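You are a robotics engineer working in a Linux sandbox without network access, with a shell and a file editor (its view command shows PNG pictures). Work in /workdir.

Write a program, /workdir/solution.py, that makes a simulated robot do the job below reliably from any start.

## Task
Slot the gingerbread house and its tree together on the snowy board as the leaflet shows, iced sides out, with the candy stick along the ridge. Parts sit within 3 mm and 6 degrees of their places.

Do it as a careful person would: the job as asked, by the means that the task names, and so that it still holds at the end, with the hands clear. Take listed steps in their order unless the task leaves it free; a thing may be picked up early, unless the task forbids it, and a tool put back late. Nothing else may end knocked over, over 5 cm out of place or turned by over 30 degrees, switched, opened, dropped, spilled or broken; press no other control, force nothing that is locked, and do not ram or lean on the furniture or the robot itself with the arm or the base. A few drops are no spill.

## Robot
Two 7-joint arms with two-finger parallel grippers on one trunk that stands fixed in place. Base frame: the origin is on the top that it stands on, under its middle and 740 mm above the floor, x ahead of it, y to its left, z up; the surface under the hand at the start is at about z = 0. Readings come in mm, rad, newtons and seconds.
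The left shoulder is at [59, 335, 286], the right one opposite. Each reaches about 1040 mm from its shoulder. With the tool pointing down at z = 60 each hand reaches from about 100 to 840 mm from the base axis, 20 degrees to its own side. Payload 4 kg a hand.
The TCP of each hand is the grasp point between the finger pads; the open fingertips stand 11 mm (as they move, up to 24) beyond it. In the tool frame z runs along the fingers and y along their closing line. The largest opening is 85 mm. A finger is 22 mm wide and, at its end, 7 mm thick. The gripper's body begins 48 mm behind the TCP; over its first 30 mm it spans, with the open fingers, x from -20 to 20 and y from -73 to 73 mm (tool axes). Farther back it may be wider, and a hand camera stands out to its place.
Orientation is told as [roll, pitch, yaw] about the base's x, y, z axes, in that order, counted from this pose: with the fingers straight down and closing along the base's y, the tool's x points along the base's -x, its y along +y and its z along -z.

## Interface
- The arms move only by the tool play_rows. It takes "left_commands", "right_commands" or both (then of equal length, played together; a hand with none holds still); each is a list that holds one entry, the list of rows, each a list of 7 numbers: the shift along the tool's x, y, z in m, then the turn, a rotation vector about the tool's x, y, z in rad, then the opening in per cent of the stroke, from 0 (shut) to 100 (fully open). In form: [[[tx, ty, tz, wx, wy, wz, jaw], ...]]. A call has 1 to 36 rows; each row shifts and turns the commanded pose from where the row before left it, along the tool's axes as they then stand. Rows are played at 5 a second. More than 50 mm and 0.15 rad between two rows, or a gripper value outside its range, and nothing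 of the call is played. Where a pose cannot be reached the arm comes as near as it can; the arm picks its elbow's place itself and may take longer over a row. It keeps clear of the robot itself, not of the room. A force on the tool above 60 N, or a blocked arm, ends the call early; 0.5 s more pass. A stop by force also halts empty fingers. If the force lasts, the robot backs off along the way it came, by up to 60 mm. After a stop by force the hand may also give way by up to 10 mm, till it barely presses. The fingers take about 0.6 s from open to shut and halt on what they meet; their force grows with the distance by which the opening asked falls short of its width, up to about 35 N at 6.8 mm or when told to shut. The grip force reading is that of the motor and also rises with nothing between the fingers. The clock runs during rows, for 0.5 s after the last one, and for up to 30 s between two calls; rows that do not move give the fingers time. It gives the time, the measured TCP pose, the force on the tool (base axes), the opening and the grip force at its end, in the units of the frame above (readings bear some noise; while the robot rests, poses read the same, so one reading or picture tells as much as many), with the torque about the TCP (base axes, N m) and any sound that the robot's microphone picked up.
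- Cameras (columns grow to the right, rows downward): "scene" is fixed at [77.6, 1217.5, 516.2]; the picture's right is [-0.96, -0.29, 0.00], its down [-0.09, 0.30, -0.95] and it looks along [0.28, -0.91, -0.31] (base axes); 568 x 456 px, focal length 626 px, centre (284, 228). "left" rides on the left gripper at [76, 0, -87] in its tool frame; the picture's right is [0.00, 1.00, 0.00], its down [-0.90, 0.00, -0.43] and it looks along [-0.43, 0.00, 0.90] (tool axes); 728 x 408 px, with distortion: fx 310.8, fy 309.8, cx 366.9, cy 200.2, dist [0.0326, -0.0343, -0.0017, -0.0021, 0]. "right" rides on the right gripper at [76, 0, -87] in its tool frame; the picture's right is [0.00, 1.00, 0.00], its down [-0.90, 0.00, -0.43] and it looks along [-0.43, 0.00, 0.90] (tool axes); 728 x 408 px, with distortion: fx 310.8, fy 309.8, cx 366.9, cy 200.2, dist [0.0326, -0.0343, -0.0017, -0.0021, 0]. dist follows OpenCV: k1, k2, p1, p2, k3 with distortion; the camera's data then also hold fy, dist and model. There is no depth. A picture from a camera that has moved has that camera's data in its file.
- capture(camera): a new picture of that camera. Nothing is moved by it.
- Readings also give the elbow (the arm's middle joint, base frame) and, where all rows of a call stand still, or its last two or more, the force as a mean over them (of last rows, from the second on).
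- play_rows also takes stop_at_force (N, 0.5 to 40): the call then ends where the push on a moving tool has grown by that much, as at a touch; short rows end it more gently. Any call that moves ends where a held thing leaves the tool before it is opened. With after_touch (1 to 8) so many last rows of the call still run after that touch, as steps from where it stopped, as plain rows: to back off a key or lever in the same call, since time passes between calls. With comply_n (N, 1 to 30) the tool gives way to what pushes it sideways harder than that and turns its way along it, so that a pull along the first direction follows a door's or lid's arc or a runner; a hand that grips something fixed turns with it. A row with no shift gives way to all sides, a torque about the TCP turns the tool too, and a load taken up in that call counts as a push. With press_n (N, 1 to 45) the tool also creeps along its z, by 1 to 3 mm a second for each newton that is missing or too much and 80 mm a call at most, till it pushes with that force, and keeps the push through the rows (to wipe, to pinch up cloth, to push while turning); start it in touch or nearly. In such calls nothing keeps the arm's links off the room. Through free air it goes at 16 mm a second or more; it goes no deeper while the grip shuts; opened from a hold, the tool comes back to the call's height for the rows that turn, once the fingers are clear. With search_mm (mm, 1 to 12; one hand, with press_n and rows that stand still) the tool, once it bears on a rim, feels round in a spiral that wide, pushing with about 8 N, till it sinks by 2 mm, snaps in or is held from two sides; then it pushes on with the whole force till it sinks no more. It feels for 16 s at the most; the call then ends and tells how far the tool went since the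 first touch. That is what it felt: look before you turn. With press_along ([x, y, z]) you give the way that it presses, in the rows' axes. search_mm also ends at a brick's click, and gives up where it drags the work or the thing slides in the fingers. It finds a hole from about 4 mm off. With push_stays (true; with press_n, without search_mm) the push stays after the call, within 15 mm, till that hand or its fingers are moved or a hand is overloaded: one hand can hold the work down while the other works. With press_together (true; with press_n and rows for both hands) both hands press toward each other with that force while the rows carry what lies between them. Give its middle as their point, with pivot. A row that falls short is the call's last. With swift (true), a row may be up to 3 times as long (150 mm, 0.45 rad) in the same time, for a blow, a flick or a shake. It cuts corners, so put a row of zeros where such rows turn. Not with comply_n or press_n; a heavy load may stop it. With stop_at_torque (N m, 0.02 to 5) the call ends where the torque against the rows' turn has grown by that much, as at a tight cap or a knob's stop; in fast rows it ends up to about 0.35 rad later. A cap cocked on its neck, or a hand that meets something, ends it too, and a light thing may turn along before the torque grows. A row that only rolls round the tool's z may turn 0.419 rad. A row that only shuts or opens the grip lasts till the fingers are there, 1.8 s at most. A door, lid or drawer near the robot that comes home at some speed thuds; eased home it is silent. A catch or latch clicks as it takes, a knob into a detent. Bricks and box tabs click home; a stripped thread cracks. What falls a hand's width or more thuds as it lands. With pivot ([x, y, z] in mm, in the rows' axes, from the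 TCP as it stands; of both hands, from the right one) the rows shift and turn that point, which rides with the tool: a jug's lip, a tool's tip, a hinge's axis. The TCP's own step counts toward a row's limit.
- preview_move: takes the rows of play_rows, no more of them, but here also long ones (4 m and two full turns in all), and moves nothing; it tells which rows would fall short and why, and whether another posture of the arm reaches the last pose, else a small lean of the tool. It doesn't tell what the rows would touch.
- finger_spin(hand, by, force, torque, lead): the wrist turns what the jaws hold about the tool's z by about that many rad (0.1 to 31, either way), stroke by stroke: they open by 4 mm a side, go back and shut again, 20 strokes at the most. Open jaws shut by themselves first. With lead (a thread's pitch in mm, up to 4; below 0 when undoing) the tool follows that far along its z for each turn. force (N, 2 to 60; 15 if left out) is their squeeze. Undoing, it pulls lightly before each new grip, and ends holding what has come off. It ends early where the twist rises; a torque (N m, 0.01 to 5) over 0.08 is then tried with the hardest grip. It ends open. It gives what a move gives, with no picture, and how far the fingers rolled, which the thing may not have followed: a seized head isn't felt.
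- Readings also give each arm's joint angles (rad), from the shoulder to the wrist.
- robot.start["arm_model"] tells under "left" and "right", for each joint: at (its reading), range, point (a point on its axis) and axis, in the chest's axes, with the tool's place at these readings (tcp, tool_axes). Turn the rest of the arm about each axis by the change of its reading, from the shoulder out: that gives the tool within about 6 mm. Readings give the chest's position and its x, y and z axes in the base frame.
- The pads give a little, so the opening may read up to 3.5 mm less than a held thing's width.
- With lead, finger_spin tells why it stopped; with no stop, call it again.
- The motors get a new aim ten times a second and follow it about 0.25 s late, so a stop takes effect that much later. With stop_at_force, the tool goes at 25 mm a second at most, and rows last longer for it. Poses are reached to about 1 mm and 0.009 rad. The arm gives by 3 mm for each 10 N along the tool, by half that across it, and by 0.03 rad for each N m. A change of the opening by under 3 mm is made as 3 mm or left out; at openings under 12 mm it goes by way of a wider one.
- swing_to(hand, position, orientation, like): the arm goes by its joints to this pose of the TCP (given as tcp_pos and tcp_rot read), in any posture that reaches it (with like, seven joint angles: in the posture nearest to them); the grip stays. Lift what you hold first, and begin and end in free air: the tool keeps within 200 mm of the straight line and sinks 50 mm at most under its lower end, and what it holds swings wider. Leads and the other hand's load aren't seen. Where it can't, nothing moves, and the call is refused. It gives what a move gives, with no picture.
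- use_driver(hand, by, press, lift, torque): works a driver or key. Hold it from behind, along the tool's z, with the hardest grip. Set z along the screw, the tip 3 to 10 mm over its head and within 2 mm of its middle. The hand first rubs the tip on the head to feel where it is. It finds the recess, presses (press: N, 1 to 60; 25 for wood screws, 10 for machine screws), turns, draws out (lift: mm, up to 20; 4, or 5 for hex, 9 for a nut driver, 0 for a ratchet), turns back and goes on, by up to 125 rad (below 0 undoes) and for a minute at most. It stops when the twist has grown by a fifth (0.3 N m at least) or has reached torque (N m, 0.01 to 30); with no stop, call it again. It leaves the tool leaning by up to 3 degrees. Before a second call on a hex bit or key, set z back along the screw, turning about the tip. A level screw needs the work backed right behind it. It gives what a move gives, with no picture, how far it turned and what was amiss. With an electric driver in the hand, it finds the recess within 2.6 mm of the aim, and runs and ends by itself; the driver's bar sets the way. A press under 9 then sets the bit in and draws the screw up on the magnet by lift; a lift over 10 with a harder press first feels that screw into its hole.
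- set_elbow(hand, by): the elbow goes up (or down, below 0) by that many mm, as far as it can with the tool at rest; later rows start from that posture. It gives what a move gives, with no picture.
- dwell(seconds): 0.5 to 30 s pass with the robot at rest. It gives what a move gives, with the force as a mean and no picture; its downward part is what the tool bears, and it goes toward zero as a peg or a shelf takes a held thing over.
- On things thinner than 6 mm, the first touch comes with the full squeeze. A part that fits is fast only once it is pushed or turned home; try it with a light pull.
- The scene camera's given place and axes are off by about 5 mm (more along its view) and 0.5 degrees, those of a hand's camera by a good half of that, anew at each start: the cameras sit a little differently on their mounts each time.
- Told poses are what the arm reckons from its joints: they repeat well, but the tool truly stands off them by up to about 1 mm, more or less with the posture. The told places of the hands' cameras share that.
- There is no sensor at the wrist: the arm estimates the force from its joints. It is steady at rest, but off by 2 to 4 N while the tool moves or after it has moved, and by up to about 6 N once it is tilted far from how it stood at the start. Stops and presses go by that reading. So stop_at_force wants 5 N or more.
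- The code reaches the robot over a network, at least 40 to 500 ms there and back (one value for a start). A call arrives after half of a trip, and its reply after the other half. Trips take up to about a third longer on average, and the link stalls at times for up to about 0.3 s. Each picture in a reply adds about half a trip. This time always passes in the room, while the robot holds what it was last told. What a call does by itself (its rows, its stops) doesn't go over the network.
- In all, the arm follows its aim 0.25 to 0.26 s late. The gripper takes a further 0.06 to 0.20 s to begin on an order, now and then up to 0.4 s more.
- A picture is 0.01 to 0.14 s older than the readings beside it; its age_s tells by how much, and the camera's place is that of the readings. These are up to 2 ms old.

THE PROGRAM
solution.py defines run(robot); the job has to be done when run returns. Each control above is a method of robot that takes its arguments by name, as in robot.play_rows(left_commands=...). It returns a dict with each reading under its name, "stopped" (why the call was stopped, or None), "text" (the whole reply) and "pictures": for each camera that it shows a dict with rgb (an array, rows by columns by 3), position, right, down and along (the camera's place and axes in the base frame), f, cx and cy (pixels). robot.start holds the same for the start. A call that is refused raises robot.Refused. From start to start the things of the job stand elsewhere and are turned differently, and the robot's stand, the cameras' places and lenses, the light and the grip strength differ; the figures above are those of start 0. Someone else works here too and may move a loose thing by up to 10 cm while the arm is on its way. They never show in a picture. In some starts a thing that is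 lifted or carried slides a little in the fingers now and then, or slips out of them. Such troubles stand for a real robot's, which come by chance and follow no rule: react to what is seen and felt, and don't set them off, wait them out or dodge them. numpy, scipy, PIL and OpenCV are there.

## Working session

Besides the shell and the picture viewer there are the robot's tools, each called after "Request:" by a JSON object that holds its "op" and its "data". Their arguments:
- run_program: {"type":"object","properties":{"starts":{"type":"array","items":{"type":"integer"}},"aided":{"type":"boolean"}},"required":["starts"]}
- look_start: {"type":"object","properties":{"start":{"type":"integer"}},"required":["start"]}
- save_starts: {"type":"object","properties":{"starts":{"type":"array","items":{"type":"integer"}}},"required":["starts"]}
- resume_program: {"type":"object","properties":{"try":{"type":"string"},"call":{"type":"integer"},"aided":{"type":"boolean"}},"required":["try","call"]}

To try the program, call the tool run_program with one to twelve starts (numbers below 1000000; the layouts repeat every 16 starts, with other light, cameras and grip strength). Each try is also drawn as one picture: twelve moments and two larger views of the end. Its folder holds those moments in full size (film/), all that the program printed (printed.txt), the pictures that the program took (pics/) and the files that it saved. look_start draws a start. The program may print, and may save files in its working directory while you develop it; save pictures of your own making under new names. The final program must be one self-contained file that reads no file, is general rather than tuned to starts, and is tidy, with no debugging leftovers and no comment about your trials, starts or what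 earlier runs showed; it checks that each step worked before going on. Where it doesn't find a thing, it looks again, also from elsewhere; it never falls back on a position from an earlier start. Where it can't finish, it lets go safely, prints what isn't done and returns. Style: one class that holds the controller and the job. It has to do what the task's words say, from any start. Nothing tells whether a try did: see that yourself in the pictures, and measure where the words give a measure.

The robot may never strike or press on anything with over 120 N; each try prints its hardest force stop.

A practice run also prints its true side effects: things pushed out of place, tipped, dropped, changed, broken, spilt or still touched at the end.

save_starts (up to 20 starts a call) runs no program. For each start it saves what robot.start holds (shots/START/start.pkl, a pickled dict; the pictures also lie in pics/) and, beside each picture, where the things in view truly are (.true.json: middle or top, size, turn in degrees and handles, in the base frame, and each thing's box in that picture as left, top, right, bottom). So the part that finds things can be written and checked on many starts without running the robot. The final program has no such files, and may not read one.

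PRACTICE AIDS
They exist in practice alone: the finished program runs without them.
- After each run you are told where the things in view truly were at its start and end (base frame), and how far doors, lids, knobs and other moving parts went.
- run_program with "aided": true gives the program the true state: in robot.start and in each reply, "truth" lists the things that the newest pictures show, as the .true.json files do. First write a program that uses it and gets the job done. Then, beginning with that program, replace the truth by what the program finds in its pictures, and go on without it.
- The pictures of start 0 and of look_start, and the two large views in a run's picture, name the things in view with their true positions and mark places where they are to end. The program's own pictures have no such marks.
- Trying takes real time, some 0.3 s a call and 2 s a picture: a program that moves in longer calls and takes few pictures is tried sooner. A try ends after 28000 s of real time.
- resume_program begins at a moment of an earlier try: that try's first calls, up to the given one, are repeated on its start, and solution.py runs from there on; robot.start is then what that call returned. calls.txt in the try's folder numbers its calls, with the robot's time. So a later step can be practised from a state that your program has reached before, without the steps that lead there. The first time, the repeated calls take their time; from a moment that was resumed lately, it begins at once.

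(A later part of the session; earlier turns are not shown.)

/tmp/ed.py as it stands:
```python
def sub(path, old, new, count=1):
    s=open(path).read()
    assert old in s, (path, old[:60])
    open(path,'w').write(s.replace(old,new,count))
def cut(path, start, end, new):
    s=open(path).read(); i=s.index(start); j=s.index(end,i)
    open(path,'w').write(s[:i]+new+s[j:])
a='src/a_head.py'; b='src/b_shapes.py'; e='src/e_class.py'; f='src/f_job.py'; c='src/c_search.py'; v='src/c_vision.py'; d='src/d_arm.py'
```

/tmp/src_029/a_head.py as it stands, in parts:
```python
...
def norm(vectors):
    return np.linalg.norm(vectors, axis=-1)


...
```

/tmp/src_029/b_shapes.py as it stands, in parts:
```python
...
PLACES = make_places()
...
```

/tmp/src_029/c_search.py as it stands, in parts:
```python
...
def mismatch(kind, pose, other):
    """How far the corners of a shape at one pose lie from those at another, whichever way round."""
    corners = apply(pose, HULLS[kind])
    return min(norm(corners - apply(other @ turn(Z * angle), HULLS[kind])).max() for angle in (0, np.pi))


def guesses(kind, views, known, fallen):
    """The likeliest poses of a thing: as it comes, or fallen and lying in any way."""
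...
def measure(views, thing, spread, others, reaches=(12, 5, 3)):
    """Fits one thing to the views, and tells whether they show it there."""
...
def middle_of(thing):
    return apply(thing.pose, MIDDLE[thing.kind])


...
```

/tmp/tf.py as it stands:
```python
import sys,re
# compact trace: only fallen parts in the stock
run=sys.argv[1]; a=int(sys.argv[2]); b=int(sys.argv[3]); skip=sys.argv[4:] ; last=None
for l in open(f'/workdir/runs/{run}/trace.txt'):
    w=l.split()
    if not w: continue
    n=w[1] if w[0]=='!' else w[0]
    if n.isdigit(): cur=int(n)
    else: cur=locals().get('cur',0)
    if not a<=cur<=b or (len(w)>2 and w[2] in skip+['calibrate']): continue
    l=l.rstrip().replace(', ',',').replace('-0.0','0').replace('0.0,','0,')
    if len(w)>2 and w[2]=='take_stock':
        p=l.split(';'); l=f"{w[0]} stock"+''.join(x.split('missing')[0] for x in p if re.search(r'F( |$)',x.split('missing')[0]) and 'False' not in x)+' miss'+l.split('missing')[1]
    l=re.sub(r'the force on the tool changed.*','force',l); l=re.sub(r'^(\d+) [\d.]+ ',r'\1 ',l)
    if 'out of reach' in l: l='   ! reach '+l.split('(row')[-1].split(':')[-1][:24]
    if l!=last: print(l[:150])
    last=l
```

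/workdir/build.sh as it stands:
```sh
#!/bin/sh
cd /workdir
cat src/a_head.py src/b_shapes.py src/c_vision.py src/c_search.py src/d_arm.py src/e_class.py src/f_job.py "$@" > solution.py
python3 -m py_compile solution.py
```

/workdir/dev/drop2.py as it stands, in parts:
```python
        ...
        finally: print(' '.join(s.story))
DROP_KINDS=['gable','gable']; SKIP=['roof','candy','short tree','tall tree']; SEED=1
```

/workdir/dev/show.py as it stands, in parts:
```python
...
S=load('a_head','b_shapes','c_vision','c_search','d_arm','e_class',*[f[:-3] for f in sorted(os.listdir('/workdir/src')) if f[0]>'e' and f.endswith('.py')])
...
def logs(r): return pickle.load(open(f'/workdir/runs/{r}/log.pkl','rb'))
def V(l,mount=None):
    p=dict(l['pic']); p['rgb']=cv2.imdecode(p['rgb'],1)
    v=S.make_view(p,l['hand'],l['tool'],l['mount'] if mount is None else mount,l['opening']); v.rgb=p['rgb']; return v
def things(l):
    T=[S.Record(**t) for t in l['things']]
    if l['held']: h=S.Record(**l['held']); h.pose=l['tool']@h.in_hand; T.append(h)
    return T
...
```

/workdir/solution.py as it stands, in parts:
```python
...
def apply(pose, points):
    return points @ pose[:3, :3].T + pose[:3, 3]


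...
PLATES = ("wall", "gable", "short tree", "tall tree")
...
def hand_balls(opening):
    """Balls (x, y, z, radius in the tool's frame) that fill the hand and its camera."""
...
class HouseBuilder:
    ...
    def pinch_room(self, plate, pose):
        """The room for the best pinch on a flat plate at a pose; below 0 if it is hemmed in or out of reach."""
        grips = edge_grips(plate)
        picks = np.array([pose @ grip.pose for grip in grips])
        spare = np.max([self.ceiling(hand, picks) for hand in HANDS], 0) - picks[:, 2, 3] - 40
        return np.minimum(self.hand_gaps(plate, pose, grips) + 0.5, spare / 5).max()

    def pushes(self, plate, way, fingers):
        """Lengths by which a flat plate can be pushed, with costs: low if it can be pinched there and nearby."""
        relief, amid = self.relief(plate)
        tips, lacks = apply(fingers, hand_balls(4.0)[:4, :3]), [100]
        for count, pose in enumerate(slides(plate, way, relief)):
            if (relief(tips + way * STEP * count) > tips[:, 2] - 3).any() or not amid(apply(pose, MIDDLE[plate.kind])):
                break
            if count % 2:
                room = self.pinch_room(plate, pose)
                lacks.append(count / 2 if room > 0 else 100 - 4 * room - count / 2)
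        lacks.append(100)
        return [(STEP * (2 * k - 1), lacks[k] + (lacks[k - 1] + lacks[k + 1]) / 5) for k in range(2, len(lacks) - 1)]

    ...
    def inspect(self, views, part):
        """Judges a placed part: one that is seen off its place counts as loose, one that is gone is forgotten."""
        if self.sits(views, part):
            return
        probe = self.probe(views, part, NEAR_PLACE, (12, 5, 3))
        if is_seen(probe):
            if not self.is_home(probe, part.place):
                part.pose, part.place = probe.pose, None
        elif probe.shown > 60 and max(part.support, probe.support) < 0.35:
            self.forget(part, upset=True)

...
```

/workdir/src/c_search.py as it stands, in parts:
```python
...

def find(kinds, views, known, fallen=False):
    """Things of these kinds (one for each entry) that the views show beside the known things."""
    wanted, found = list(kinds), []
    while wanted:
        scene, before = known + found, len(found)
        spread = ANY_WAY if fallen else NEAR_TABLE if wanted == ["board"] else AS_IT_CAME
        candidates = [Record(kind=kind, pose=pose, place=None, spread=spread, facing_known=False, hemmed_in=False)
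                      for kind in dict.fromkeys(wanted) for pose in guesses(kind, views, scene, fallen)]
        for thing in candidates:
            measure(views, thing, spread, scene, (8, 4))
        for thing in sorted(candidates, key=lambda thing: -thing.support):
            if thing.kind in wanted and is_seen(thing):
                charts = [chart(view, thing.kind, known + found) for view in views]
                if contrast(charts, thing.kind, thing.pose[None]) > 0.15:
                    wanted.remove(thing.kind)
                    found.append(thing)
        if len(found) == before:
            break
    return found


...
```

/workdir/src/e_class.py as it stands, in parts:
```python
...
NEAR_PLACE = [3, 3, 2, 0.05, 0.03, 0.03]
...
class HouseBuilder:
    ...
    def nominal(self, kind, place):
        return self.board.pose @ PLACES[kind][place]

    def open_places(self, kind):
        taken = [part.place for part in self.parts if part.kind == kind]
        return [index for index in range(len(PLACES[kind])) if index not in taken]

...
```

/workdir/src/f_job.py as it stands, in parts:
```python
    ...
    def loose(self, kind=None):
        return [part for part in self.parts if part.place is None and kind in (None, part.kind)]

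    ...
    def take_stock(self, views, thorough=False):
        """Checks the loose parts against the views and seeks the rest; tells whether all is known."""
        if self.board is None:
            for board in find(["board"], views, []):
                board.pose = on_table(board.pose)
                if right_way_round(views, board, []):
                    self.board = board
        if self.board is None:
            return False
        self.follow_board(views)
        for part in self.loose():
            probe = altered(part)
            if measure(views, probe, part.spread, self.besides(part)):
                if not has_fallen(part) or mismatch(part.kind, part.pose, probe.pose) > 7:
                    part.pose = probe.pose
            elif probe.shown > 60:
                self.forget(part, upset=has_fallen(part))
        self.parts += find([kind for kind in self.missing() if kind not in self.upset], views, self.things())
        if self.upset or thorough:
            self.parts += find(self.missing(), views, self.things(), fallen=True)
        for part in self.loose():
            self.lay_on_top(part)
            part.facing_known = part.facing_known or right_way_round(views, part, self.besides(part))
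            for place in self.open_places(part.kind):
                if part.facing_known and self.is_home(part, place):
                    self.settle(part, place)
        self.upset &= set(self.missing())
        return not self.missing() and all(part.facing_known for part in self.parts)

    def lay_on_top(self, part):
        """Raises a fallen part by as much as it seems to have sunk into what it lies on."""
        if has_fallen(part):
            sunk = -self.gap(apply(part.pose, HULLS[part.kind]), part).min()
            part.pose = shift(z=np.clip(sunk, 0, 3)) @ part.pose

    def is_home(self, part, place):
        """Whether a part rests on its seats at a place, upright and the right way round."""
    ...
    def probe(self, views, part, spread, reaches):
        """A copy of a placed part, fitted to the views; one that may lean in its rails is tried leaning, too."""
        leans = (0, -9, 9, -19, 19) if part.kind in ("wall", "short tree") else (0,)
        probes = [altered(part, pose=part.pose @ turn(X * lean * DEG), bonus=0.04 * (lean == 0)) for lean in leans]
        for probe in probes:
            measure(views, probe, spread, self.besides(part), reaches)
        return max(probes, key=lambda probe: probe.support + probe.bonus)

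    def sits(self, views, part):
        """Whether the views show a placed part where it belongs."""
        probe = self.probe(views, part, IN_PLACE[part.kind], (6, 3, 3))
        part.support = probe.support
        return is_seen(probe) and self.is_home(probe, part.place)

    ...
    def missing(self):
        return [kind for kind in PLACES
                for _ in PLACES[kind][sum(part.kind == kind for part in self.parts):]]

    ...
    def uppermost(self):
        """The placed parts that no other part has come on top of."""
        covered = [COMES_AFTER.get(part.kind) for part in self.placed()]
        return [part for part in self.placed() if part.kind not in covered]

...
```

```bash
cd /workdir && python3 /tmp/tf.py 032_start8 75 265 bring squeeze close_in | cut -c1-130 | head -50; python3 dev/show.py -m 032_start8 89 113 163 216 | head
```

```text
77 take True right gable f[-0.4,1.1,0.2]
   ! 79 113.6 None ['heard: thud']
DROPPED gable 6 [424.0,45.4,200.7]
89 stock gable s0.95 err[0.6,0.1,2.5] tilt43F  miss []
89 next_plan  gable right place None cost 48 grip [-27.8,7.4,124.5,-42.7,-3.1,-25.7]
92 shove False [-20.3,8.4,0.0]
101 stock gable s0.92 err[0.4,0,1.4] tilt45F  miss []
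101 next_plan  gable right place None cost 48 grip [-28.0,6.6,121.4,-44.5,-3.0,153.0]
104 shove False [-20.6,7.6,0.0]
113 stock gable s0.89 err[0.5,1.1,1.5] tilt76F  miss []
113 next_plan  gable right place None cost 56 grip [0,9.9,19.5,-89.5,0,89.5]
144 take True right gable f[-0.4,-0.1,1.0]
147 look_at_load  gable s0.78 err[1.1,0.2,0.4] tilt77 moved[0.1,-0.2,-0.3,1.6,-0.1,-0.4] o81.2
150 look_at_load  gable s0.82 err[-1.2,0.1,-0.1] tilt45 moved[0,-0.3,-0.2,2.1,0,-0.4] o81.2
161 take True left gable f[-0.1,-1.0,2.0]
168 look_at_load  gable s0.66 err[0.3,0.6,2.3] tilt0 moved[-0.1,0,1.9,0.1,0,0.2] o6.8
171 look_at_load  gable s0.71 err[0.5,0.4,2.2] tilt1 moved[0,0,1.7,0.1,0.2,0.1] o6.8
   ! 172 269.2 stopped in row 20 (left hand): force
174 look_at_load  gable s0.59 err[-0.2,-0.5,1.9] tilt5 moved[0.3,0,5.0,0.2,0.4,-0.1] o6.8
174 slot_in False off[1.9,-0.2,11.7,0.1,-0.1,-0.1] f[-2.1,-1.4,2.3]
187 look_at_load  gable s0.64 err[-1.7,-0.4,-3.3] tilt3 moved[-0.1,0.1,0.2,0.3,0.2,-0.2] o6.8
190 look_at_load  gable s0.68 err[-1.9,-0.1,-3.2] tilt3 moved[-0.1,0.1,0.2,0.4,0.1,-0.2] o6.8
   ! 191 296.0 stopped in row 23 (left hand): force
193 look_at_load  gable s0.47 err[-2.5,0.2,-5.1] tilt6 moved[0.1,0.1,1.4,0,0.3,0.3] o6.8
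193 slot_in True off[1.0,0.2,2.7,-0.3,-0.1,0.4] f[-1.2,-0.8,2.2]
207 stock miss []
207 check False gable s0.52 err[0.2,0.1,0.1] tilt8 place None off[6.1,-0.1,7.8,0.4,7.3,-0.4]
207 relay False
216 stock miss []
216 next_plan  gable left place 0 cost 3 grip [0,0,94.0,0,0,0.0]
227 take True left gable f[-1.4,0.3,0.2]
231 look_at_load  gable s0.68 err[-0.2,-0.3,3.0] tilt0 moved[-0.1,-0.1,2.4,0.1,-0.1,0.1] o6.8
234 look_at_load  gable s0.68 err[-0.1,-0.4,2.7] tilt0 moved[0,0,2.4,0.1,0,0.2] o6.8
   ! 235 352.9 stopped in row 20 (left hand): force
237 look_at_load  gable s0.47 err[-1.4,-0.4,-3.4] tilt5 moved[0,0,1.2,0,0.2,0.2] o6.8
237 slot_in True off[1.0,0,6.3,0.2,0.1,0.0] f[-1.8,-2.1,-0.1]
251 stock miss []
251 check False gable s0.54 err[-0.3,-0.1,0.4] tilt8 place None off[6.1,-0.4,8.2,0.9,7.4,-0.7]
260 stock miss []
260 next_plan  gable left place 0 cost 3 grip [0,0,94.0,0,0,0.0]
```

View /tmp/v.png

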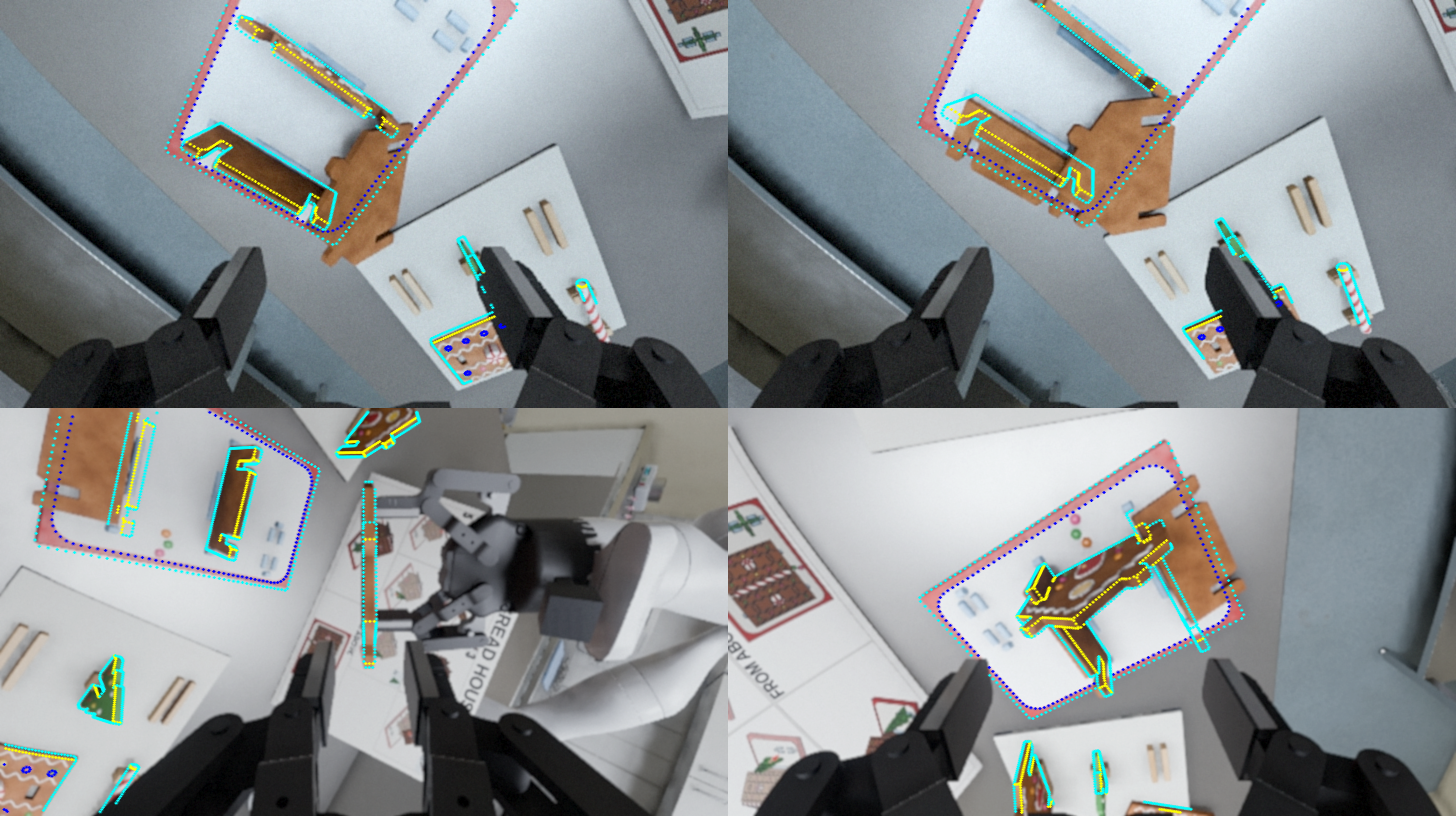

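```bash
cd /workdir && cat > /tmp/t30.py <<'E'
import sys; sys.path.insert(0,'/workdir/dev')
from show import *
class B(S.HouseBuilder):
    def __init__(s): s.held=None; s.upset=set()
for run in sys.argv[1:]:
    L=logs(run); i=0
    while i<len(L)-2:
        if all(l['tag']=='look_round' and not l['held'] for l in L[i:i+3]) and L[i+2]['call']-L[i]['call']<=8 and (i+3>=len(L) or L[i+3]['tag']!='look_round' or L[i+3]['call']-L[i+2]['call']==3 and L[i]['call']>60):
            g=L[i:i+3]; i+=3; b=B(); T=things(g[-1]); b.board=[t for t in T if t.kind=='board'][0]; b.parts=[t for t in T if t.kind!='board']; v=[V(l) for l in g]; out=[]
            for p in b.uppermost():
                s=b.sits(v,p); q=b.probe(v,p,S.NEAR_PLACE,(12,5,3))
                tr=[t for t in g[-1]['truth'] if p.kind.split()[-1] in t['name']]; t=min(tr,key=lambda t:S.norm(S.middle_of(p)-t['centre'])) if tr else None
                out.append(f"{p.kind}{p.place} {s:d} {p.support:.2f} {q.support:.2f} n{q.shown} d{t and S.norm(S.middle_of(p)-t['centre']):.0f}" if t else '?')
            print(run,g[-1]['call'],' | '.join(out))
        else: i+=1
E
timeout 550 python3 /tmp/t30.py 032_start8 032_start14 2>&1 | cut -c1-140 | head -40
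```

```text
032_start8 23 
032_start8 117 wall1 0 0.28 0.35 n352 d34 | wall0 1 0.87 0.88 n408 d1
032_start8 126 wall1 0 0.35 0.35 n311 d34 | wall0 1 0.56 0.69 n301 d1
032_start8 207 gable0 0 0.52 0.83 n372 d10
032_start8 216 wall1 0 0.32 0.39 n345 d38 | wall0 1 0.86 0.86 n349 d2
032_start8 251 gable0 0 0.54 0.82 n403 d10
032_start8 260 wall1 0 0.36 0.38 n375 d38 | wall0 1 0.87 0.86 n314 d2
032_start8 295 gable0 0 0.48 0.82 n371 d10
032_start8 304 wall1 0 0.32 0.39 n347 d38 | wall0 1 0.84 0.84 n349 d2
032_start8 339 gable0 0 0.50 0.82 n370 d10
032_start8 348 wall1 0 0.27 0.38 n349 d38 | wall0 1 0.84 0.83 n349 d1
032_start8 440 gable0 0 0.49 0.82 n372 d10
032_start8 449 wall1 0 0.32 0.39 n349 d39 | wall0 1 0.86 0.86 n344 d2
032_start8 503 gable0 0 0.49 0.82 n374 d10
032_start8 512 wall1 0 0.29 0.40 n348 d39 | wall0 1 0.87 0.87 n344 d2
032_start8 549 gable0 0 0.51 0.82 n372 d10
032_start8 558 wall1 0 0.27 0.38 n350 d40 | wall0 1 0.85 0.84 n343 d2
032_start14 21 
032_start14 93 wall1 0 0.35 0.37 n490 d34 | wall0 1 0.85 0.86 n416 d1
032_start14 102 wall1 0 0.34 0.34 n451 d34 | wall0 0 0.50 0.52 n484 d1
032_start14 158 gable1 0 0.47 0.67 n364 d12
032_start14 167 wall1 0 0.39 0.40 n376 d34 | wall0 1 0.97 0.97 n362 d3
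032_start14 206 gable1 0 0.49 0.56 n383 d12
032_start14 215 wall1 0 0.37 0.37 n377 d34 | wall0 0 0.97 0.97 n384 d4
032_start14 240 wall1 0 0.23 0.29 n146 d34
032_start14 278 wall1 0 0.35 0.36 n437 d35 | wall0 0 0.61 0.61 n388 d5
032_start14 343 wall1 0 0.20 0.27 n356 d35 | wall0 0 0.63 0.62 n442 d4
032_start14 352 wall1 0 0.18 0.22 n108 d36
032_start14 398 
032_start14 500 wall0 1 0.79 0.80 n339 d1 | wall1 0 0.43 0.46 n147 d1
032_start14 564 gable1 1 0.87 0.89 n217 d0
```

```bash
cd /workdir && python3 - <<'E'
exec(open('/tmp/ed.py').read())
sub(f,"max(part.support, probe.support) < 0.35:","max(part.support, probe.support) < (0.45 if part.kind in PLATES else 0.35):")
sub(e,"""        tips, lacks = apply(fingers, hand_balls(4.0)[:4, :3]), [100]
""","""        tips, lacks = apply(fingers, hand_balls(4.0)[:4, :3]), [100]
        worse = min(self.pinch_room(plate, plate.pose), 0) - 3
""")
sub(e,"lacks.append(count / 2 if room > 0 else 100 - 4 * room - count / 2)","lacks.append(count / 2 if room > 0 else 100 - 4 * room - count / 2 + 300 * (room < worse))")
s=open('dev/drop2.py').read().rsplit('DROP_KINDS=',1)[0]
open('dev/drop2.py','w').write(s+"DROP_KINDS=['roof','candy']; SKIP=['short tree','tall tree']; SEED=2\n")
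E
./build.sh dev/logged.py dev/drop2.py && tail -1 solution.py
```

```text
DROP_KINDS=['roof','candy']; SKIP=['short tree','tall tree']; SEED=2
```

Request:
{"op": "run_program", "data": {"starts": [0,1,2,3,5,15], "aided": true}}

```text
start 0: the program ran to its end; ended at 413 s after 280 calls; force stops 0; side effects: none; picture: runs/033_start0/film.png
truly, at the start (base frame, mm): snowy cake board middle [460.0, 23.0, 11.0], turned 39.0 degrees; gingerbread side wall middle [677.0, -136.0, 38.0], turned 132.0 degrees; gingerbread gable middle [561.0, -239.0, 62.0], turned 132.0 degrees; gingerbread roof middle [735.0, -261.0, 18.0], turned 132.0 degrees; short biscuit tree middle [621.0, -186.0, 40.0], turned 132.0 degrees; gingerbread side wall middle [336.0, 209.0, 38.0], turned 135.0 degrees; gingerbread gable middle [226.0, 99.0, 62.0], turned 135.0 degrees; gingerbread roof middle [214.0, 274.0, 18.0], turned 135.0 degrees; tall biscuit tree middle [283.0, 156.0, 51.0], turned 135.0 degrees; candy stick middle [127.0, 191.0, 25.0], turned -136.0 degrees; second gingerbread board middle [237.0, 194.0, 12.0], turned 135.0 degrees
truly, at the end (base frame, mm): snowy cake board middle [460.0, 23.0, 11.0], turned 39.0 degrees; gingerbread side wall middle [398.0, -27.0, 44.0], turned -51.0 degrees; gingerbread gable middle [458.0, -30.0, 68.0], turned 39.0 degrees; gingerbread roof middle [466.0, 29.0, 99.0], turned -141.0 degrees; short biscuit tree middle [621.0, -186.0, 40.0], turned 132.0 degrees; gingerbread side wall middle [468.0, 30.0, 44.0], turned 129.0 degrees; gingerbread gable middle [408.0, 32.0, 68.0], turned -141.0 degrees; gingerbread roof middle [400.0, -27.0, 99.0], turned 39.0 degrees; tall biscuit tree middle [283.0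, 156.0, 51.0], turned 135.0 degrees; candy stick middle [433.0, 2.0, 127.0], turned 39.0 degrees; gingerbread leaflet middle [277.0, -211.0, 133.0], turned 140.0 degrees
Not in place: short tree, tall tree
| roof: fetch@139/0 OK | candy: fetch@234/6 OK

start 1: the program ran to its end; ended at 453 s after 273 calls; force stops 0; side effects: none; picture: runs/033_start1/film.png
truly, at the start (base frame, mm): snowy cake board middle [455.0, -9.0, 11.0], turned 27.0 degrees; gingerbread side wall middle [665.0, -127.0, 38.0], turned 136.0 degrees; gingerbread gable middle [558.0, -239.0, 62.0], turned 136.0 degrees; gingerbread roof middle [733.0, -247.0, 18.0], turned 136.0 degrees; short biscuit tree middle [613.0, -181.0, 40.0], turned 136.0 degrees; gingerbread side wall middle [336.0, 209.0, 38.0], turned 135.0 degrees; gingerbread gable middle [226.0, 99.0, 62.0], turned 135.0 degrees; gingerbread roof middle [214.0, 274.0, 18.0], turned 135.0 degrees; tall biscuit tree middle [283.0, 156.0, 51.0], turned 135.0 degrees; candy stick middle [127.0, 191.0, 25.0], turned -136.0 degrees; gingerbread leaflet middle [221.0, -191.0, 133.0], turned 138.0 degrees; first gingerbread board middle [653.0, -226.0, 10.0], turned 136.0 degrees; second gingerbread board middle [237.0, 194.0, 12.0], turned 135.0 degrees
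truly, at the end (base frame, mm): snowy cake board middle [455.0, -9.0, 11.0], turned 27.0 degrees; gingerbread side wall middle [464.0, -4.0, 44.0], turned 117.0 degrees; gingerbread gable middle [442.0, -61.0, 68.0], turned 27.0 degrees; gingerbread roof middle [385.0, -44.0, 99.0], turned 27.0 degrees; short biscuit tree middle [613.0, -181.0, 40.0], turned 136.0 degrees; gingerbread side wall middle [383.0, -45.0, 44.0], turned -63.0 degrees; gingerbread gable middle [405.0, 11.0, 68.0], turned -153.0 degrees; gingerbread roof middle [462.0, -6.0, 99.0], turned -153.0 degrees; tall biscuit tree middle [370.0, 160.0, 16.0], turned 86.0 degrees; candy stick middle [424.0, -25.0, 127.0], turned -153.0 degrees
Not in place: short tree, tall tree
| roof: fetch@139/14 OK | candy: fetch@226/1 OK

start 2: the program ran to its end; ended at 395 s after 261 calls; force stops 0; side effects: none; picture: runs/033_start2/film.png
truly, at the start (base frame, mm): snowy cake board middle [504.0, -24.0, 11.0], turned 138.0 degrees; gingerbread side wall middle [703.0, -161.0, 38.0], turned 132.0 degrees; gingerbread gable middle [588.0, -266.0, 62.0], turned 132.0 degrees; gingerbread roof middle [762.0, -286.0, 18.0], turned 132.0 degrees; short biscuit tree middle [648.0, -212.0, 40.0], turned 132.0 degrees; gingerbread side wall middle [371.0, 173.0, 38.0], turned 135.0 degrees; gingerbread gable middle [262.0, 64.0, 62.0], turned 135.0 degrees; gingerbread roof middle [250.0, 238.0, 18.0], turned 135.0 degrees; tall biscuit tree middle [318.0, 120.0, 51.0], turned 135.0 degrees; candy stick middle [163.0, 156.0, 25.0], turned -136.0 degrees; gingerbread leaflet middle [273.0, -195.0, 133.0], turned 135.0 degrees; second gingerbread board middle [272.0, 159.0, 12.0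], turned 135.0 degrees; first gingerbread board middle [684.0, -260.0, 10.0], turned 132.0 degrees
truly, at the end (base frame, mm): snowy cake board middle [504.0, -24.0, 11.0], turned 138.0 degrees; gingerbread side wall middle [563.0, -78.0, 44.0], turned 48.0 degrees; gingerbread gable middle [557.0, -17.0, 68.0], turned 137.0 degrees; gingerbread roof middle [561.0, -76.0, 99.0], turned 138.0 degrees; short biscuit tree middle [648.0, -212.0, 40.0], turned 132.0 degrees; gingerbread side wall middle [497.0, -17.0, 44.0], turned -132.0 degrees; gingerbread gable middle [503.0, -76.0, 68.0], turned -42.0 degrees; gingerbread roof middle [499.0, -17.0, 99.0], turned 138.0 degrees; tall biscuit tree middle [318.0, 120.0, 51.0], turned 135.0 degrees; candy stick middle [531.0, -46.0, 127.0], turned 138.0 degrees
Not in place: short tree, tall tree
| roof: fetch@137/27 OK | candy: fetch@208/6 OK

start 3: the program ran to its end; ended at 460 s after 300 calls; force stops 0; side effects: none; picture: runs/033_start3/film.png
truly, at the start (base frame, mm): snowy cake board middle [486.0, 28.0, 11.0], turned -62.0 degrees; gingerbread side wall middle [371.0, -173.0, 38.0], turned 45.0 degrees; gingerbread gable middle [262.0, -64.0, 62.0], turned 45.0 degrees; gingerbread roof middle [151.0, -153.0, 18.0], turned -131.0 degrees; short biscuit tree middle [318.0, -120.0, 40.0], turned 45.0 degrees; gingerbread side wall middle [704.0, 159.0, 38.0], turned 45.0 degrees; gingerbread gable middle [594.0, 269.0, 62.0], turned 45.0 degrees; gingerbread roof middle [778.0, 308.0, 18.0], turned 73.0 degrees; tall biscuit tree middle [651.0, 212.0, 51.0], turned 45.0 degrees; candy stick middle [686.0, 368.0, 25.0], turned 135.0 degrees; first gingerbread board middle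 [272.0, -159.0, 10.0], turned 45.0 degrees; gingerbread leaflet middle [275.0, 235.0, 133.0], turned 37.0 degrees
truly, at the end (base frame, mm): snowy cake board middle [486.0, 28.0, 11.0], turned -62.0 degrees; gingerbread side wall middle [490.0, 19.0, 44.0], turned 28.0 degrees; gingerbread gable middle [434.0, 40.0, 68.0], turned -62.0 degrees; gingerbread roof middle [450.0, 97.0, 99.0], turned -62.0 degrees; short biscuit tree middle [318.0, -120.0, 40.0], turned 45.0 degrees; gingerbread side wall middle [449.0, 99.0, 44.0], turned -152.0 degrees; gingerbread gable middle [505.0, 77.0, 68.0], turned 118.0 degrees; gingerbread roof middle [490.0, 20.0, 99.0], turned 118.0 degrees; tall biscuit tree middle [651.0, 212.0, 51.0], turned 45.0 degrees; candy stick middle [472.0, 60.0, 127.0], turned 118.0 degrees; gingerbread leaflet middle [275.0, 235.0, 133.0], turned 37.0 degrees
Not in place: candy, short tree, tall tree
| roof: fetch@135/11 OK | candy:

start 5: the program ran to its end; ended at 507 s after 333 calls; force stops 0; side effects: none; picture: runs/033_start5/film.png
truly, at the start (base frame, mm): snowy cake board middle [464.0, -13.0, 11.0], turned -9.0 degrees; gingerbread side wall middle [485.0, -260.0, 38.0], turned 90.0 degrees; gingerbread gable middle [330.0, -260.0, 62.0], turned 90.0 degrees; gingerbread roof middle [495.0, -404.0, 18.0], turned 164.0 degrees; short biscuit tree middle [410.0, -260.0, 40.0], turned 90.0 degrees; gingerbread side wall middle [485.0, 210.0, 38.0], turned 90.0 degrees; gingerbread gable middle [330.0, 210.0, 62.0], turned 90.0 degrees; gingerbread roof middle [445.0, 342.0, 18.0], turned 90.0 degrees; tall biscuit tree middle [410.0, 210.0, 51.0], turned 90.0 degrees; candy stick middle [325.0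, 345.0, 25.0], turned 179.0 degrees; first gingerbread board middle [405.0, -320.0, 10.0], turned 90.0 degrees; second gingerbread board middle [405.0, 270.0, 12.0], turned 90.0 degrees; gingerbread leaflet middle [170.0, -9.0, 133.0], turned 90.0 degrees
truly, at the end (base frame, mm): snowy cake board middle [464.0, -13.0, 11.0], turned -9.0 degrees; gingerbread side wall middle [474.0, -14.0, 44.0], turned 81.0 degrees; gingerbread gable middle [423.0, -47.0, 68.0], turned -9.0 degrees; gingerbread roof middle [472.0, -14.0, 99.0], turned 171.0 degrees; short biscuit tree middle [410.0, -260.0, 40.0], turned 90.0 degrees; gingerbread side wall middle [385.0, 0.0, 44.0], turned -99.0 degrees; gingerbread gable middle [436.0, 32.0, 68.0], turned 171.0 degrees; gingerbread roof middle [387.0, 0.0, 99.0], turned 171.0 degrees; tall biscuit tree middle [410.0, 210.0, 51.0], turned 90.0 degrees; candy stick middle [429.0, -9.0, 127.0], turned 171.0 degrees; first gingerbread board middle [405.0, -320.0, 10.0], turned 90.0 degrees
Not in place: short tree, tall tree
| roof: fetch@156/79 OK | candy: fetch@244/7 fetch@288/1 OK

start 15: the program ran to its end; ended at 488 s after 273 calls; force stops 0; side effects: none; picture: runs/033_start15/film.png
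truly, at the start (base frame, mm): snowy cake board middle [448.0, -28.0, 11.0], turned 137.0 degrees; gingerbread side wall middle [663.0, -135.0, 38.0], turned 136.0 degrees; gingerbread gable middle [556.0, -247.0, 62.0], turned 136.0 degrees; gingerbread roof middle [731.0, -255.0, 18.0], turned 136.0 degrees; short biscuit tree middle [611.0, -190.0, 40.0], turned 136.0 degrees; gingerbread side wall middle [345.0, 206.0, 38.0], turned 132.0 degrees; gingerbread gable middle [230.0, 102.0, 62.0], turned 132.0 degrees; gingerbread roof middle [196.0, 279.0, 18.0], turned -12.0 degrees; tall biscuit tree middle [290.0, 156.0, 51.0], turned 132.0 degrees; candy stick middle [136.0, 199.0, 25.0], turned -138.0 degrees; gingerbread leaflet middle [277.0, -204.0, 133.0], turned 136.0 degrees; second gingerbread board middle [246.0, 197.0, 12.0], turned 132.0 degrees; first gingerbread board middle [651.0, -234.0, 10.0], turned 136.0 degrees
truly, at the end (base frame, mm): snowy cake board middle [448.0, -28.0, 11.0], turned 136.0 degrees; gingerbread side wall middle [440.0, -22.0, 44.0], turned -133.0 degrees; gingerbread gable middle [500.0, -24.0, 68.0], turned 136.0 degrees; gingerbread roof middle [504.0, -82.0, 99.0], turned 136.0 degrees; short biscuit tree middle [702.0, -268.0, 40.0], turned 137.0 degrees; gingerbread side wall middle [505.0, -83.0, 44.0], turned 47.0 degrees; gingerbread gable middle [445.0, -82.0, 68.0], turned -43.0 degrees; gingerbread roof middle [442.0, -23.0, 99.0], turned -44.0 degrees; tall biscuit tree middle [290.0, 156.0, 51.0], turned 132.0 degrees; candy stick middle [474.0, -52.0, 127.0], turned 136.0 degrees
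Not in place: short tree, tall tree
| roof: fetch@146/12 OK | candy: fetch@219/9 OK
```

```bash
cd /workdir && python3 /tmp/tf.py 033_start15 115 235 bring squeeze | cut -c1-130 | head -40; python3 - <<'E'
import sys; sys.path.insert(0,'dev')
from show import *
last=None
for l in logs('033_start15'):
    t=[t['centre'] for t in l['truth'] if 'short' in t['name']]
    if t and t!=last: print(l['call'],l['tag'],t); last=t
E
```

```text
119 close_in True roof s0.91 err[-0.3,1.2,0.0] tilt0
123 take True right roof f[-2.4,0.6,0.8]
DROPPED roof 4 [560.5,-126.9,168.2]
135 stock roof s0.91 err[-0.2,-0.5,-0.3] tilt12F  miss ['short tree']
146 stock roof s0.91 err[-0.2,-0.5,-0.3] tilt12F miss []
146 next_plan  roof right place 1 cost 4 grip [0,0,32.3,0,0,179.1]
157 close_in True roof s0.91 err[0,-0.4,0.4] tilt12
161 take True right roof f[-0.1,-0.6,-0.3]
165 look_at_load  roof s0.80 err[0.4,0.1,-0.7] tilt40 moved[-0.5,0.2,-0.8,0.1,1.0,0.4] o21.7
168 look_at_load  roof s0.92 err[-0.2,0,-0.6] tilt40 moved[-0.6,0.2,-0.7,0.1,1.0,0.3] o21.7
171 look_at_load  roof s0.92 err[0.7,0,0] tilt40 moved[-0.6,0.1,0.3,-0.4,0.7,-0.1] o21.7
171 slot_in True off[-0.1,-0.4,-0.6,-0.3,0.8,-0.3] f[0.4,-0.8,1.4]
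176 check True roof s0.89 err[-1.0,1.2,0.4] tilt40 place 1 off[0,0,0,0,0,0.0]
176 next_plan  roof right place 0 cost 6 grip [0,0,32.3,0,0,-89.5]
182 close_in True roof s0.85 err[-1.2,0.8,-0.1] tilt0
184 take True right roof f[-0.9,0.3,0.9]
188 look_at_load  roof s0.88 err[-1.4,0.2,0.9] tilt40 moved[-0.3,-0.8,0.2,-0.6,-0.4,-0.1] o21.7
191 look_at_load  roof s0.88 err[-1.4,1.0,-0.2] tilt40 moved[-0.3,-0.8,0.2,-0.7,-0.4,-0.1] o21.7
194 look_at_load  roof s0.69 err[-1.2,1.2,1.2] tilt40 moved[-0.2,-0.2,2.0,-0.6,-0.8,-0.6] o21.7
194 slot_in True off[-1.0,0.5,-0.2,-0.7,-0.4,-0.3] f[-2.4,0.8,1.1]
199 check True roof s0.88 err[-0.4,-0.9,0.9] tilt40 place 0 off[0,0,0,0,0,0.0]
199 next_plan  candy right place 0 cost 27 grip [0,0,21.0,0,0,0.0]
205 close_in True candy s0.75 err[1.0,0,0.0] tilt90
207 take True right candy f[-0.8,0.5,0.8]
   ! 209 384.1 None ['heard: thud']
DROPPED candy 7 [412.5,-4.7,169.0]
219 stock candy s0.57 err[-3.1,0.5,2.4] tilt84F  miss []
219 next_plan  candy right place 0 cost 35 grip [32.0,0,21.0,0,0,179.1]
228 close_in True candy s0.56 err[0.4,1.1,2.8] tilt84
230 take True right candy f[0.1,0.6,0.6]
234 look_at_load  candy s0.70 err[0.3,1.2,-3.3] tilt93 moved[-0.2,0.4,-5.3,0,0.3,-0.1] o9.1
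3 survey [[611.0, -190.0, 40.0]]
129 look_round [[702.0, -268.0, 40.0]]
```

```bash
cd /workdir && python3 - <<'E'
exec(open('/tmp/ed.py').read())
sub(c,"""def find(kinds, views, known, fallen=False):""",'''def make_thing(kind, pose, spread):
    return Record(kind=kind, pose=pose, place=None, spread=spread, facing_known=False, hemmed_in=False)


def find(kinds, views, known, fallen=False):''')
sub(c,"""        candidates = [Record(kind=kind, pose=pose, place=None, spread=spread, facing_known=False, hemmed_in=False)
                      for kind in dict.fromkeys(wanted) for pose in guesses(kind, views, scene, fallen)]
""","""        candidates = [make_thing(kind, pose, spread)
                      for kind in dict.fromkeys(wanted) for pose in guesses(kind, views, scene, fallen)]
""")
sub(f,"""            self.parts += find(self.missing(), views, self.things(), fallen=True)
""","""            self.parts += find(self.missing(), views, self.things(), fallen=True)
            self.seek_on_house(views)
""")
sub(f,"""    def lay_on_top(self, part):""",'''    def seek_on_house(self, views):
        """Looks for missing parts at their open places, where one may have dropped in."""
        for kind in filter(self.is_due, PLACES):
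            for place in self.open_places(kind):
                part = make_thing(kind, self.nominal(kind, place), NEAR_PLACE)
                vacant = all(mismatch(kind, part.pose, other.pose) > 40 for other in self.loose(kind))
                if vacant and kind in self.missing() and measure(views, part, NEAR_PLACE, self.things()):
                    self.parts += [part] * (part.support > 0.6 or kind == "candy")

    def lay_on_top(self, part):''')
E
cat > /tmp/t31.py <<'E'
import sys; sys.path.insert(0,'/workdir/dev')
from show import *
class B(S.HouseBuilder):
    def __init__(s): s.held=None; s.upset=set(); s.stands={k:[] for k in S.PLACES}
for run,call,n in [('033_start3',int(sys.argv[1]),3),('033_start3',300,6),('033_start15',135,3),('033_start15',219,3),('033_start0',139,3),('033_start0',234,3),('033_start1',139,3),('033_start5',156,3),('033_start5',244,3),('033_start2',208,3),('033_start2',400,3)]:
    g=[l for l in logs(run) if l['call']<=call][-n:]; b=B(); T=things(g[-1]); b.board=[t for t in T if t.kind=='board'][0]; b.parts=[t for t in T if t.kind!='board']; v=[V(l) for l in g]; out=[]
    if call==400: b.parts=[p for p in b.parts if p.kind!='candy']
    for kind in filter(b.is_due,S.PLACES):
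        for place in b.open_places(kind):
            p=S.make_thing(kind,b.nominal(kind,place),S.NEAR_PLACE); S.measure(v,p,S.NEAR_PLACE,b.things()); out.append(f'{kind}{place} {p.support:.2f} n{p.shown} home{b.is_home(p,place):d}')
            if p.support>.4: b.lay_on_top(p); out.append(b.is_home(p,place))
    print(run,g[-1]['call'],[l['tag'] for l in g][-1],b.missing(),out)
E
grep -n "DROPPED candy" -A6 runs/033_start3/trace.txt | cut -c1-60; python3 /tmp/t31.py 216
```

```text
87:DROPPED candy 7 [468.5, 59.5, 189.0]
88-216 337.4 bring False board s0.99 err[-0.1, -0.0, 0.0] ti
89-225 348.9 take_stock False board s0.98 err[-0.2, -0.1, 0.
90-225 348.9 take_stock False board s0.98 err[-0.2, -0.1, 0.
91-234 361.9 take_stock False board s0.97 err[-0.7, 0.2, 0.0
92-238 366.8 take_stock False board s0.97 err[-0.4, 0.7, 0.0
93-242 371.5 take_stock False board s0.97 err[-0.2, 0.9, 0.0
033_start3 211 close_in [] ['candy0 0.00 n41 home0', 'short tree0 0.00 n98 home1']
033_start3 298 survey ['candy'] ['candy0 0.64 n286 home0', False, 'short tree0 0.00 n580 home1']
033_start15 135 look_round ['roof'] ['roof0 0.04 n195 home1', 'roof1 0.12 n548 home0', 'short tree0 0.00 n184 home1']
033_start15 219 look_round ['candy'] ['candy0 0.00 n164 home0', 'short tree0 0.00 n311 home1']
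033_start0 139 look_round ['roof'] ['roof0 0.18 n61 home0', 'roof1 0.53 n97 home0', False, 'short tree0 0.00 n106 home1']
033_start0 234 survey ['candy'] ['candy0 0.00 n246 home0', 'short tree0 0.00 n325 home1']
033_start1 139 look_round ['roof'] ['roof0 0.07 n166 home0', 'roof1 0.20 n369 home0', 'short tree0 0.00 n264 home1']
033_start5 156 survey ['roof'] ['roof0 0.12 n317 home0', 'roof1 0.10 n506 home0', 'short tree0 0.00 n298 home1']
033_start5 244 look_round ['candy'] ['candy0 0.00 n88 home0', 'short tree0 0.00 n19 home1']
033_start2 208 look_round ['candy'] ['candy0 0.00 n203 home0', 'short tree0 0.00 n267 home1']
033_start2 259 survey ['candy'] ['candy0 0.80 n137 home1', True, 'short tree0 0.00 n261 home1']
```

```bash
cd /workdir && cp -r src /tmp/src_033 && python3 - <<'E'
exec(open('/tmp/ed.py').read())
sub(f,"""                if vacant and kind in self.missing() and measure(views, part, NEAR_PLACE, self.things()):
                    self.parts += [part] * (part.support > 0.6 or kind == "candy")
""","""                if vacant and kind in self.missing():
                    measure(views, part, NEAR_PLACE, self.things())
                    if part.support > 0.6 and part.shown > 120:
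                        self.parts.append(part)
""")
E
awk 'length>118 {print FILENAME":"FNR": "length}' src/*.py | tr '\n' ' '; echo; awk 'length>110' src/*.py | wc -l; python3 -m pyflakes solution.py 2>&1 | head; python3 -m flake8 --version 2>&1 | head -1; ./build.sh; python3 - <<'E'
import ast,re
s=open('/workdir/solution.py').read(); t=ast.parse(s)
names=[n.name for n in ast.walk(t) if isinstance(n,ast.FunctionDef)]+[x.id for n in t.body if isinstance(n,ast.Assign) for g in n.targets for x in ast.walk(g) if isinstance(x,ast.Name)]
print('once',[n for n in names if len(re.findall(r'\b'+n+r'\b',s))==1])
top={n.name for n in t.body if isinstance(n,ast.FunctionDef)}
for n in ast.walk(t):
    if isinstance(n,ast.FunctionDef):
        sh={x.id for x in ast.walk(n) if isinstance(x,ast.Name) and isinstance(x.ctx,ast.Store)}|{a.arg for a in n.args.args}
        if sh&top: print(n.name,'shadows',sh&top)
print('nodoc',[n.name for n in ast.walk(t) if isinstance(n,ast.FunctionDef) and not ast.get_docstring(n) and n.end_lineno-n.lineno>3])
E
```

```text
src/c_search.py:89: 119 src/c_search.py:98: 122 src/c_search.py:183: 122 src/c_search.py:219: 122 src/c_vision.py:82: 120 src/c_vision.py:154: 143 src/e_class.py:39: 122 src/e_class.py:431: 124 src/e_class.py:436: 119 src/e_class.py:479: 123 src/e_class.py:495: 119 src/f_job.py:172: 119 src/f_job.py:412: 130 
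76
python3.13: No module named pyflakes
python3.13: No module named flake8
once ['run', '__init__']
turn shadows {'rotation_vector'}
fit shadows {'blocks'}
nodoc ['make_shapes', 'make_arm', 'standard_grips', '__init__', 'make_way_for', 'take', 'next_plan', 'build']
```

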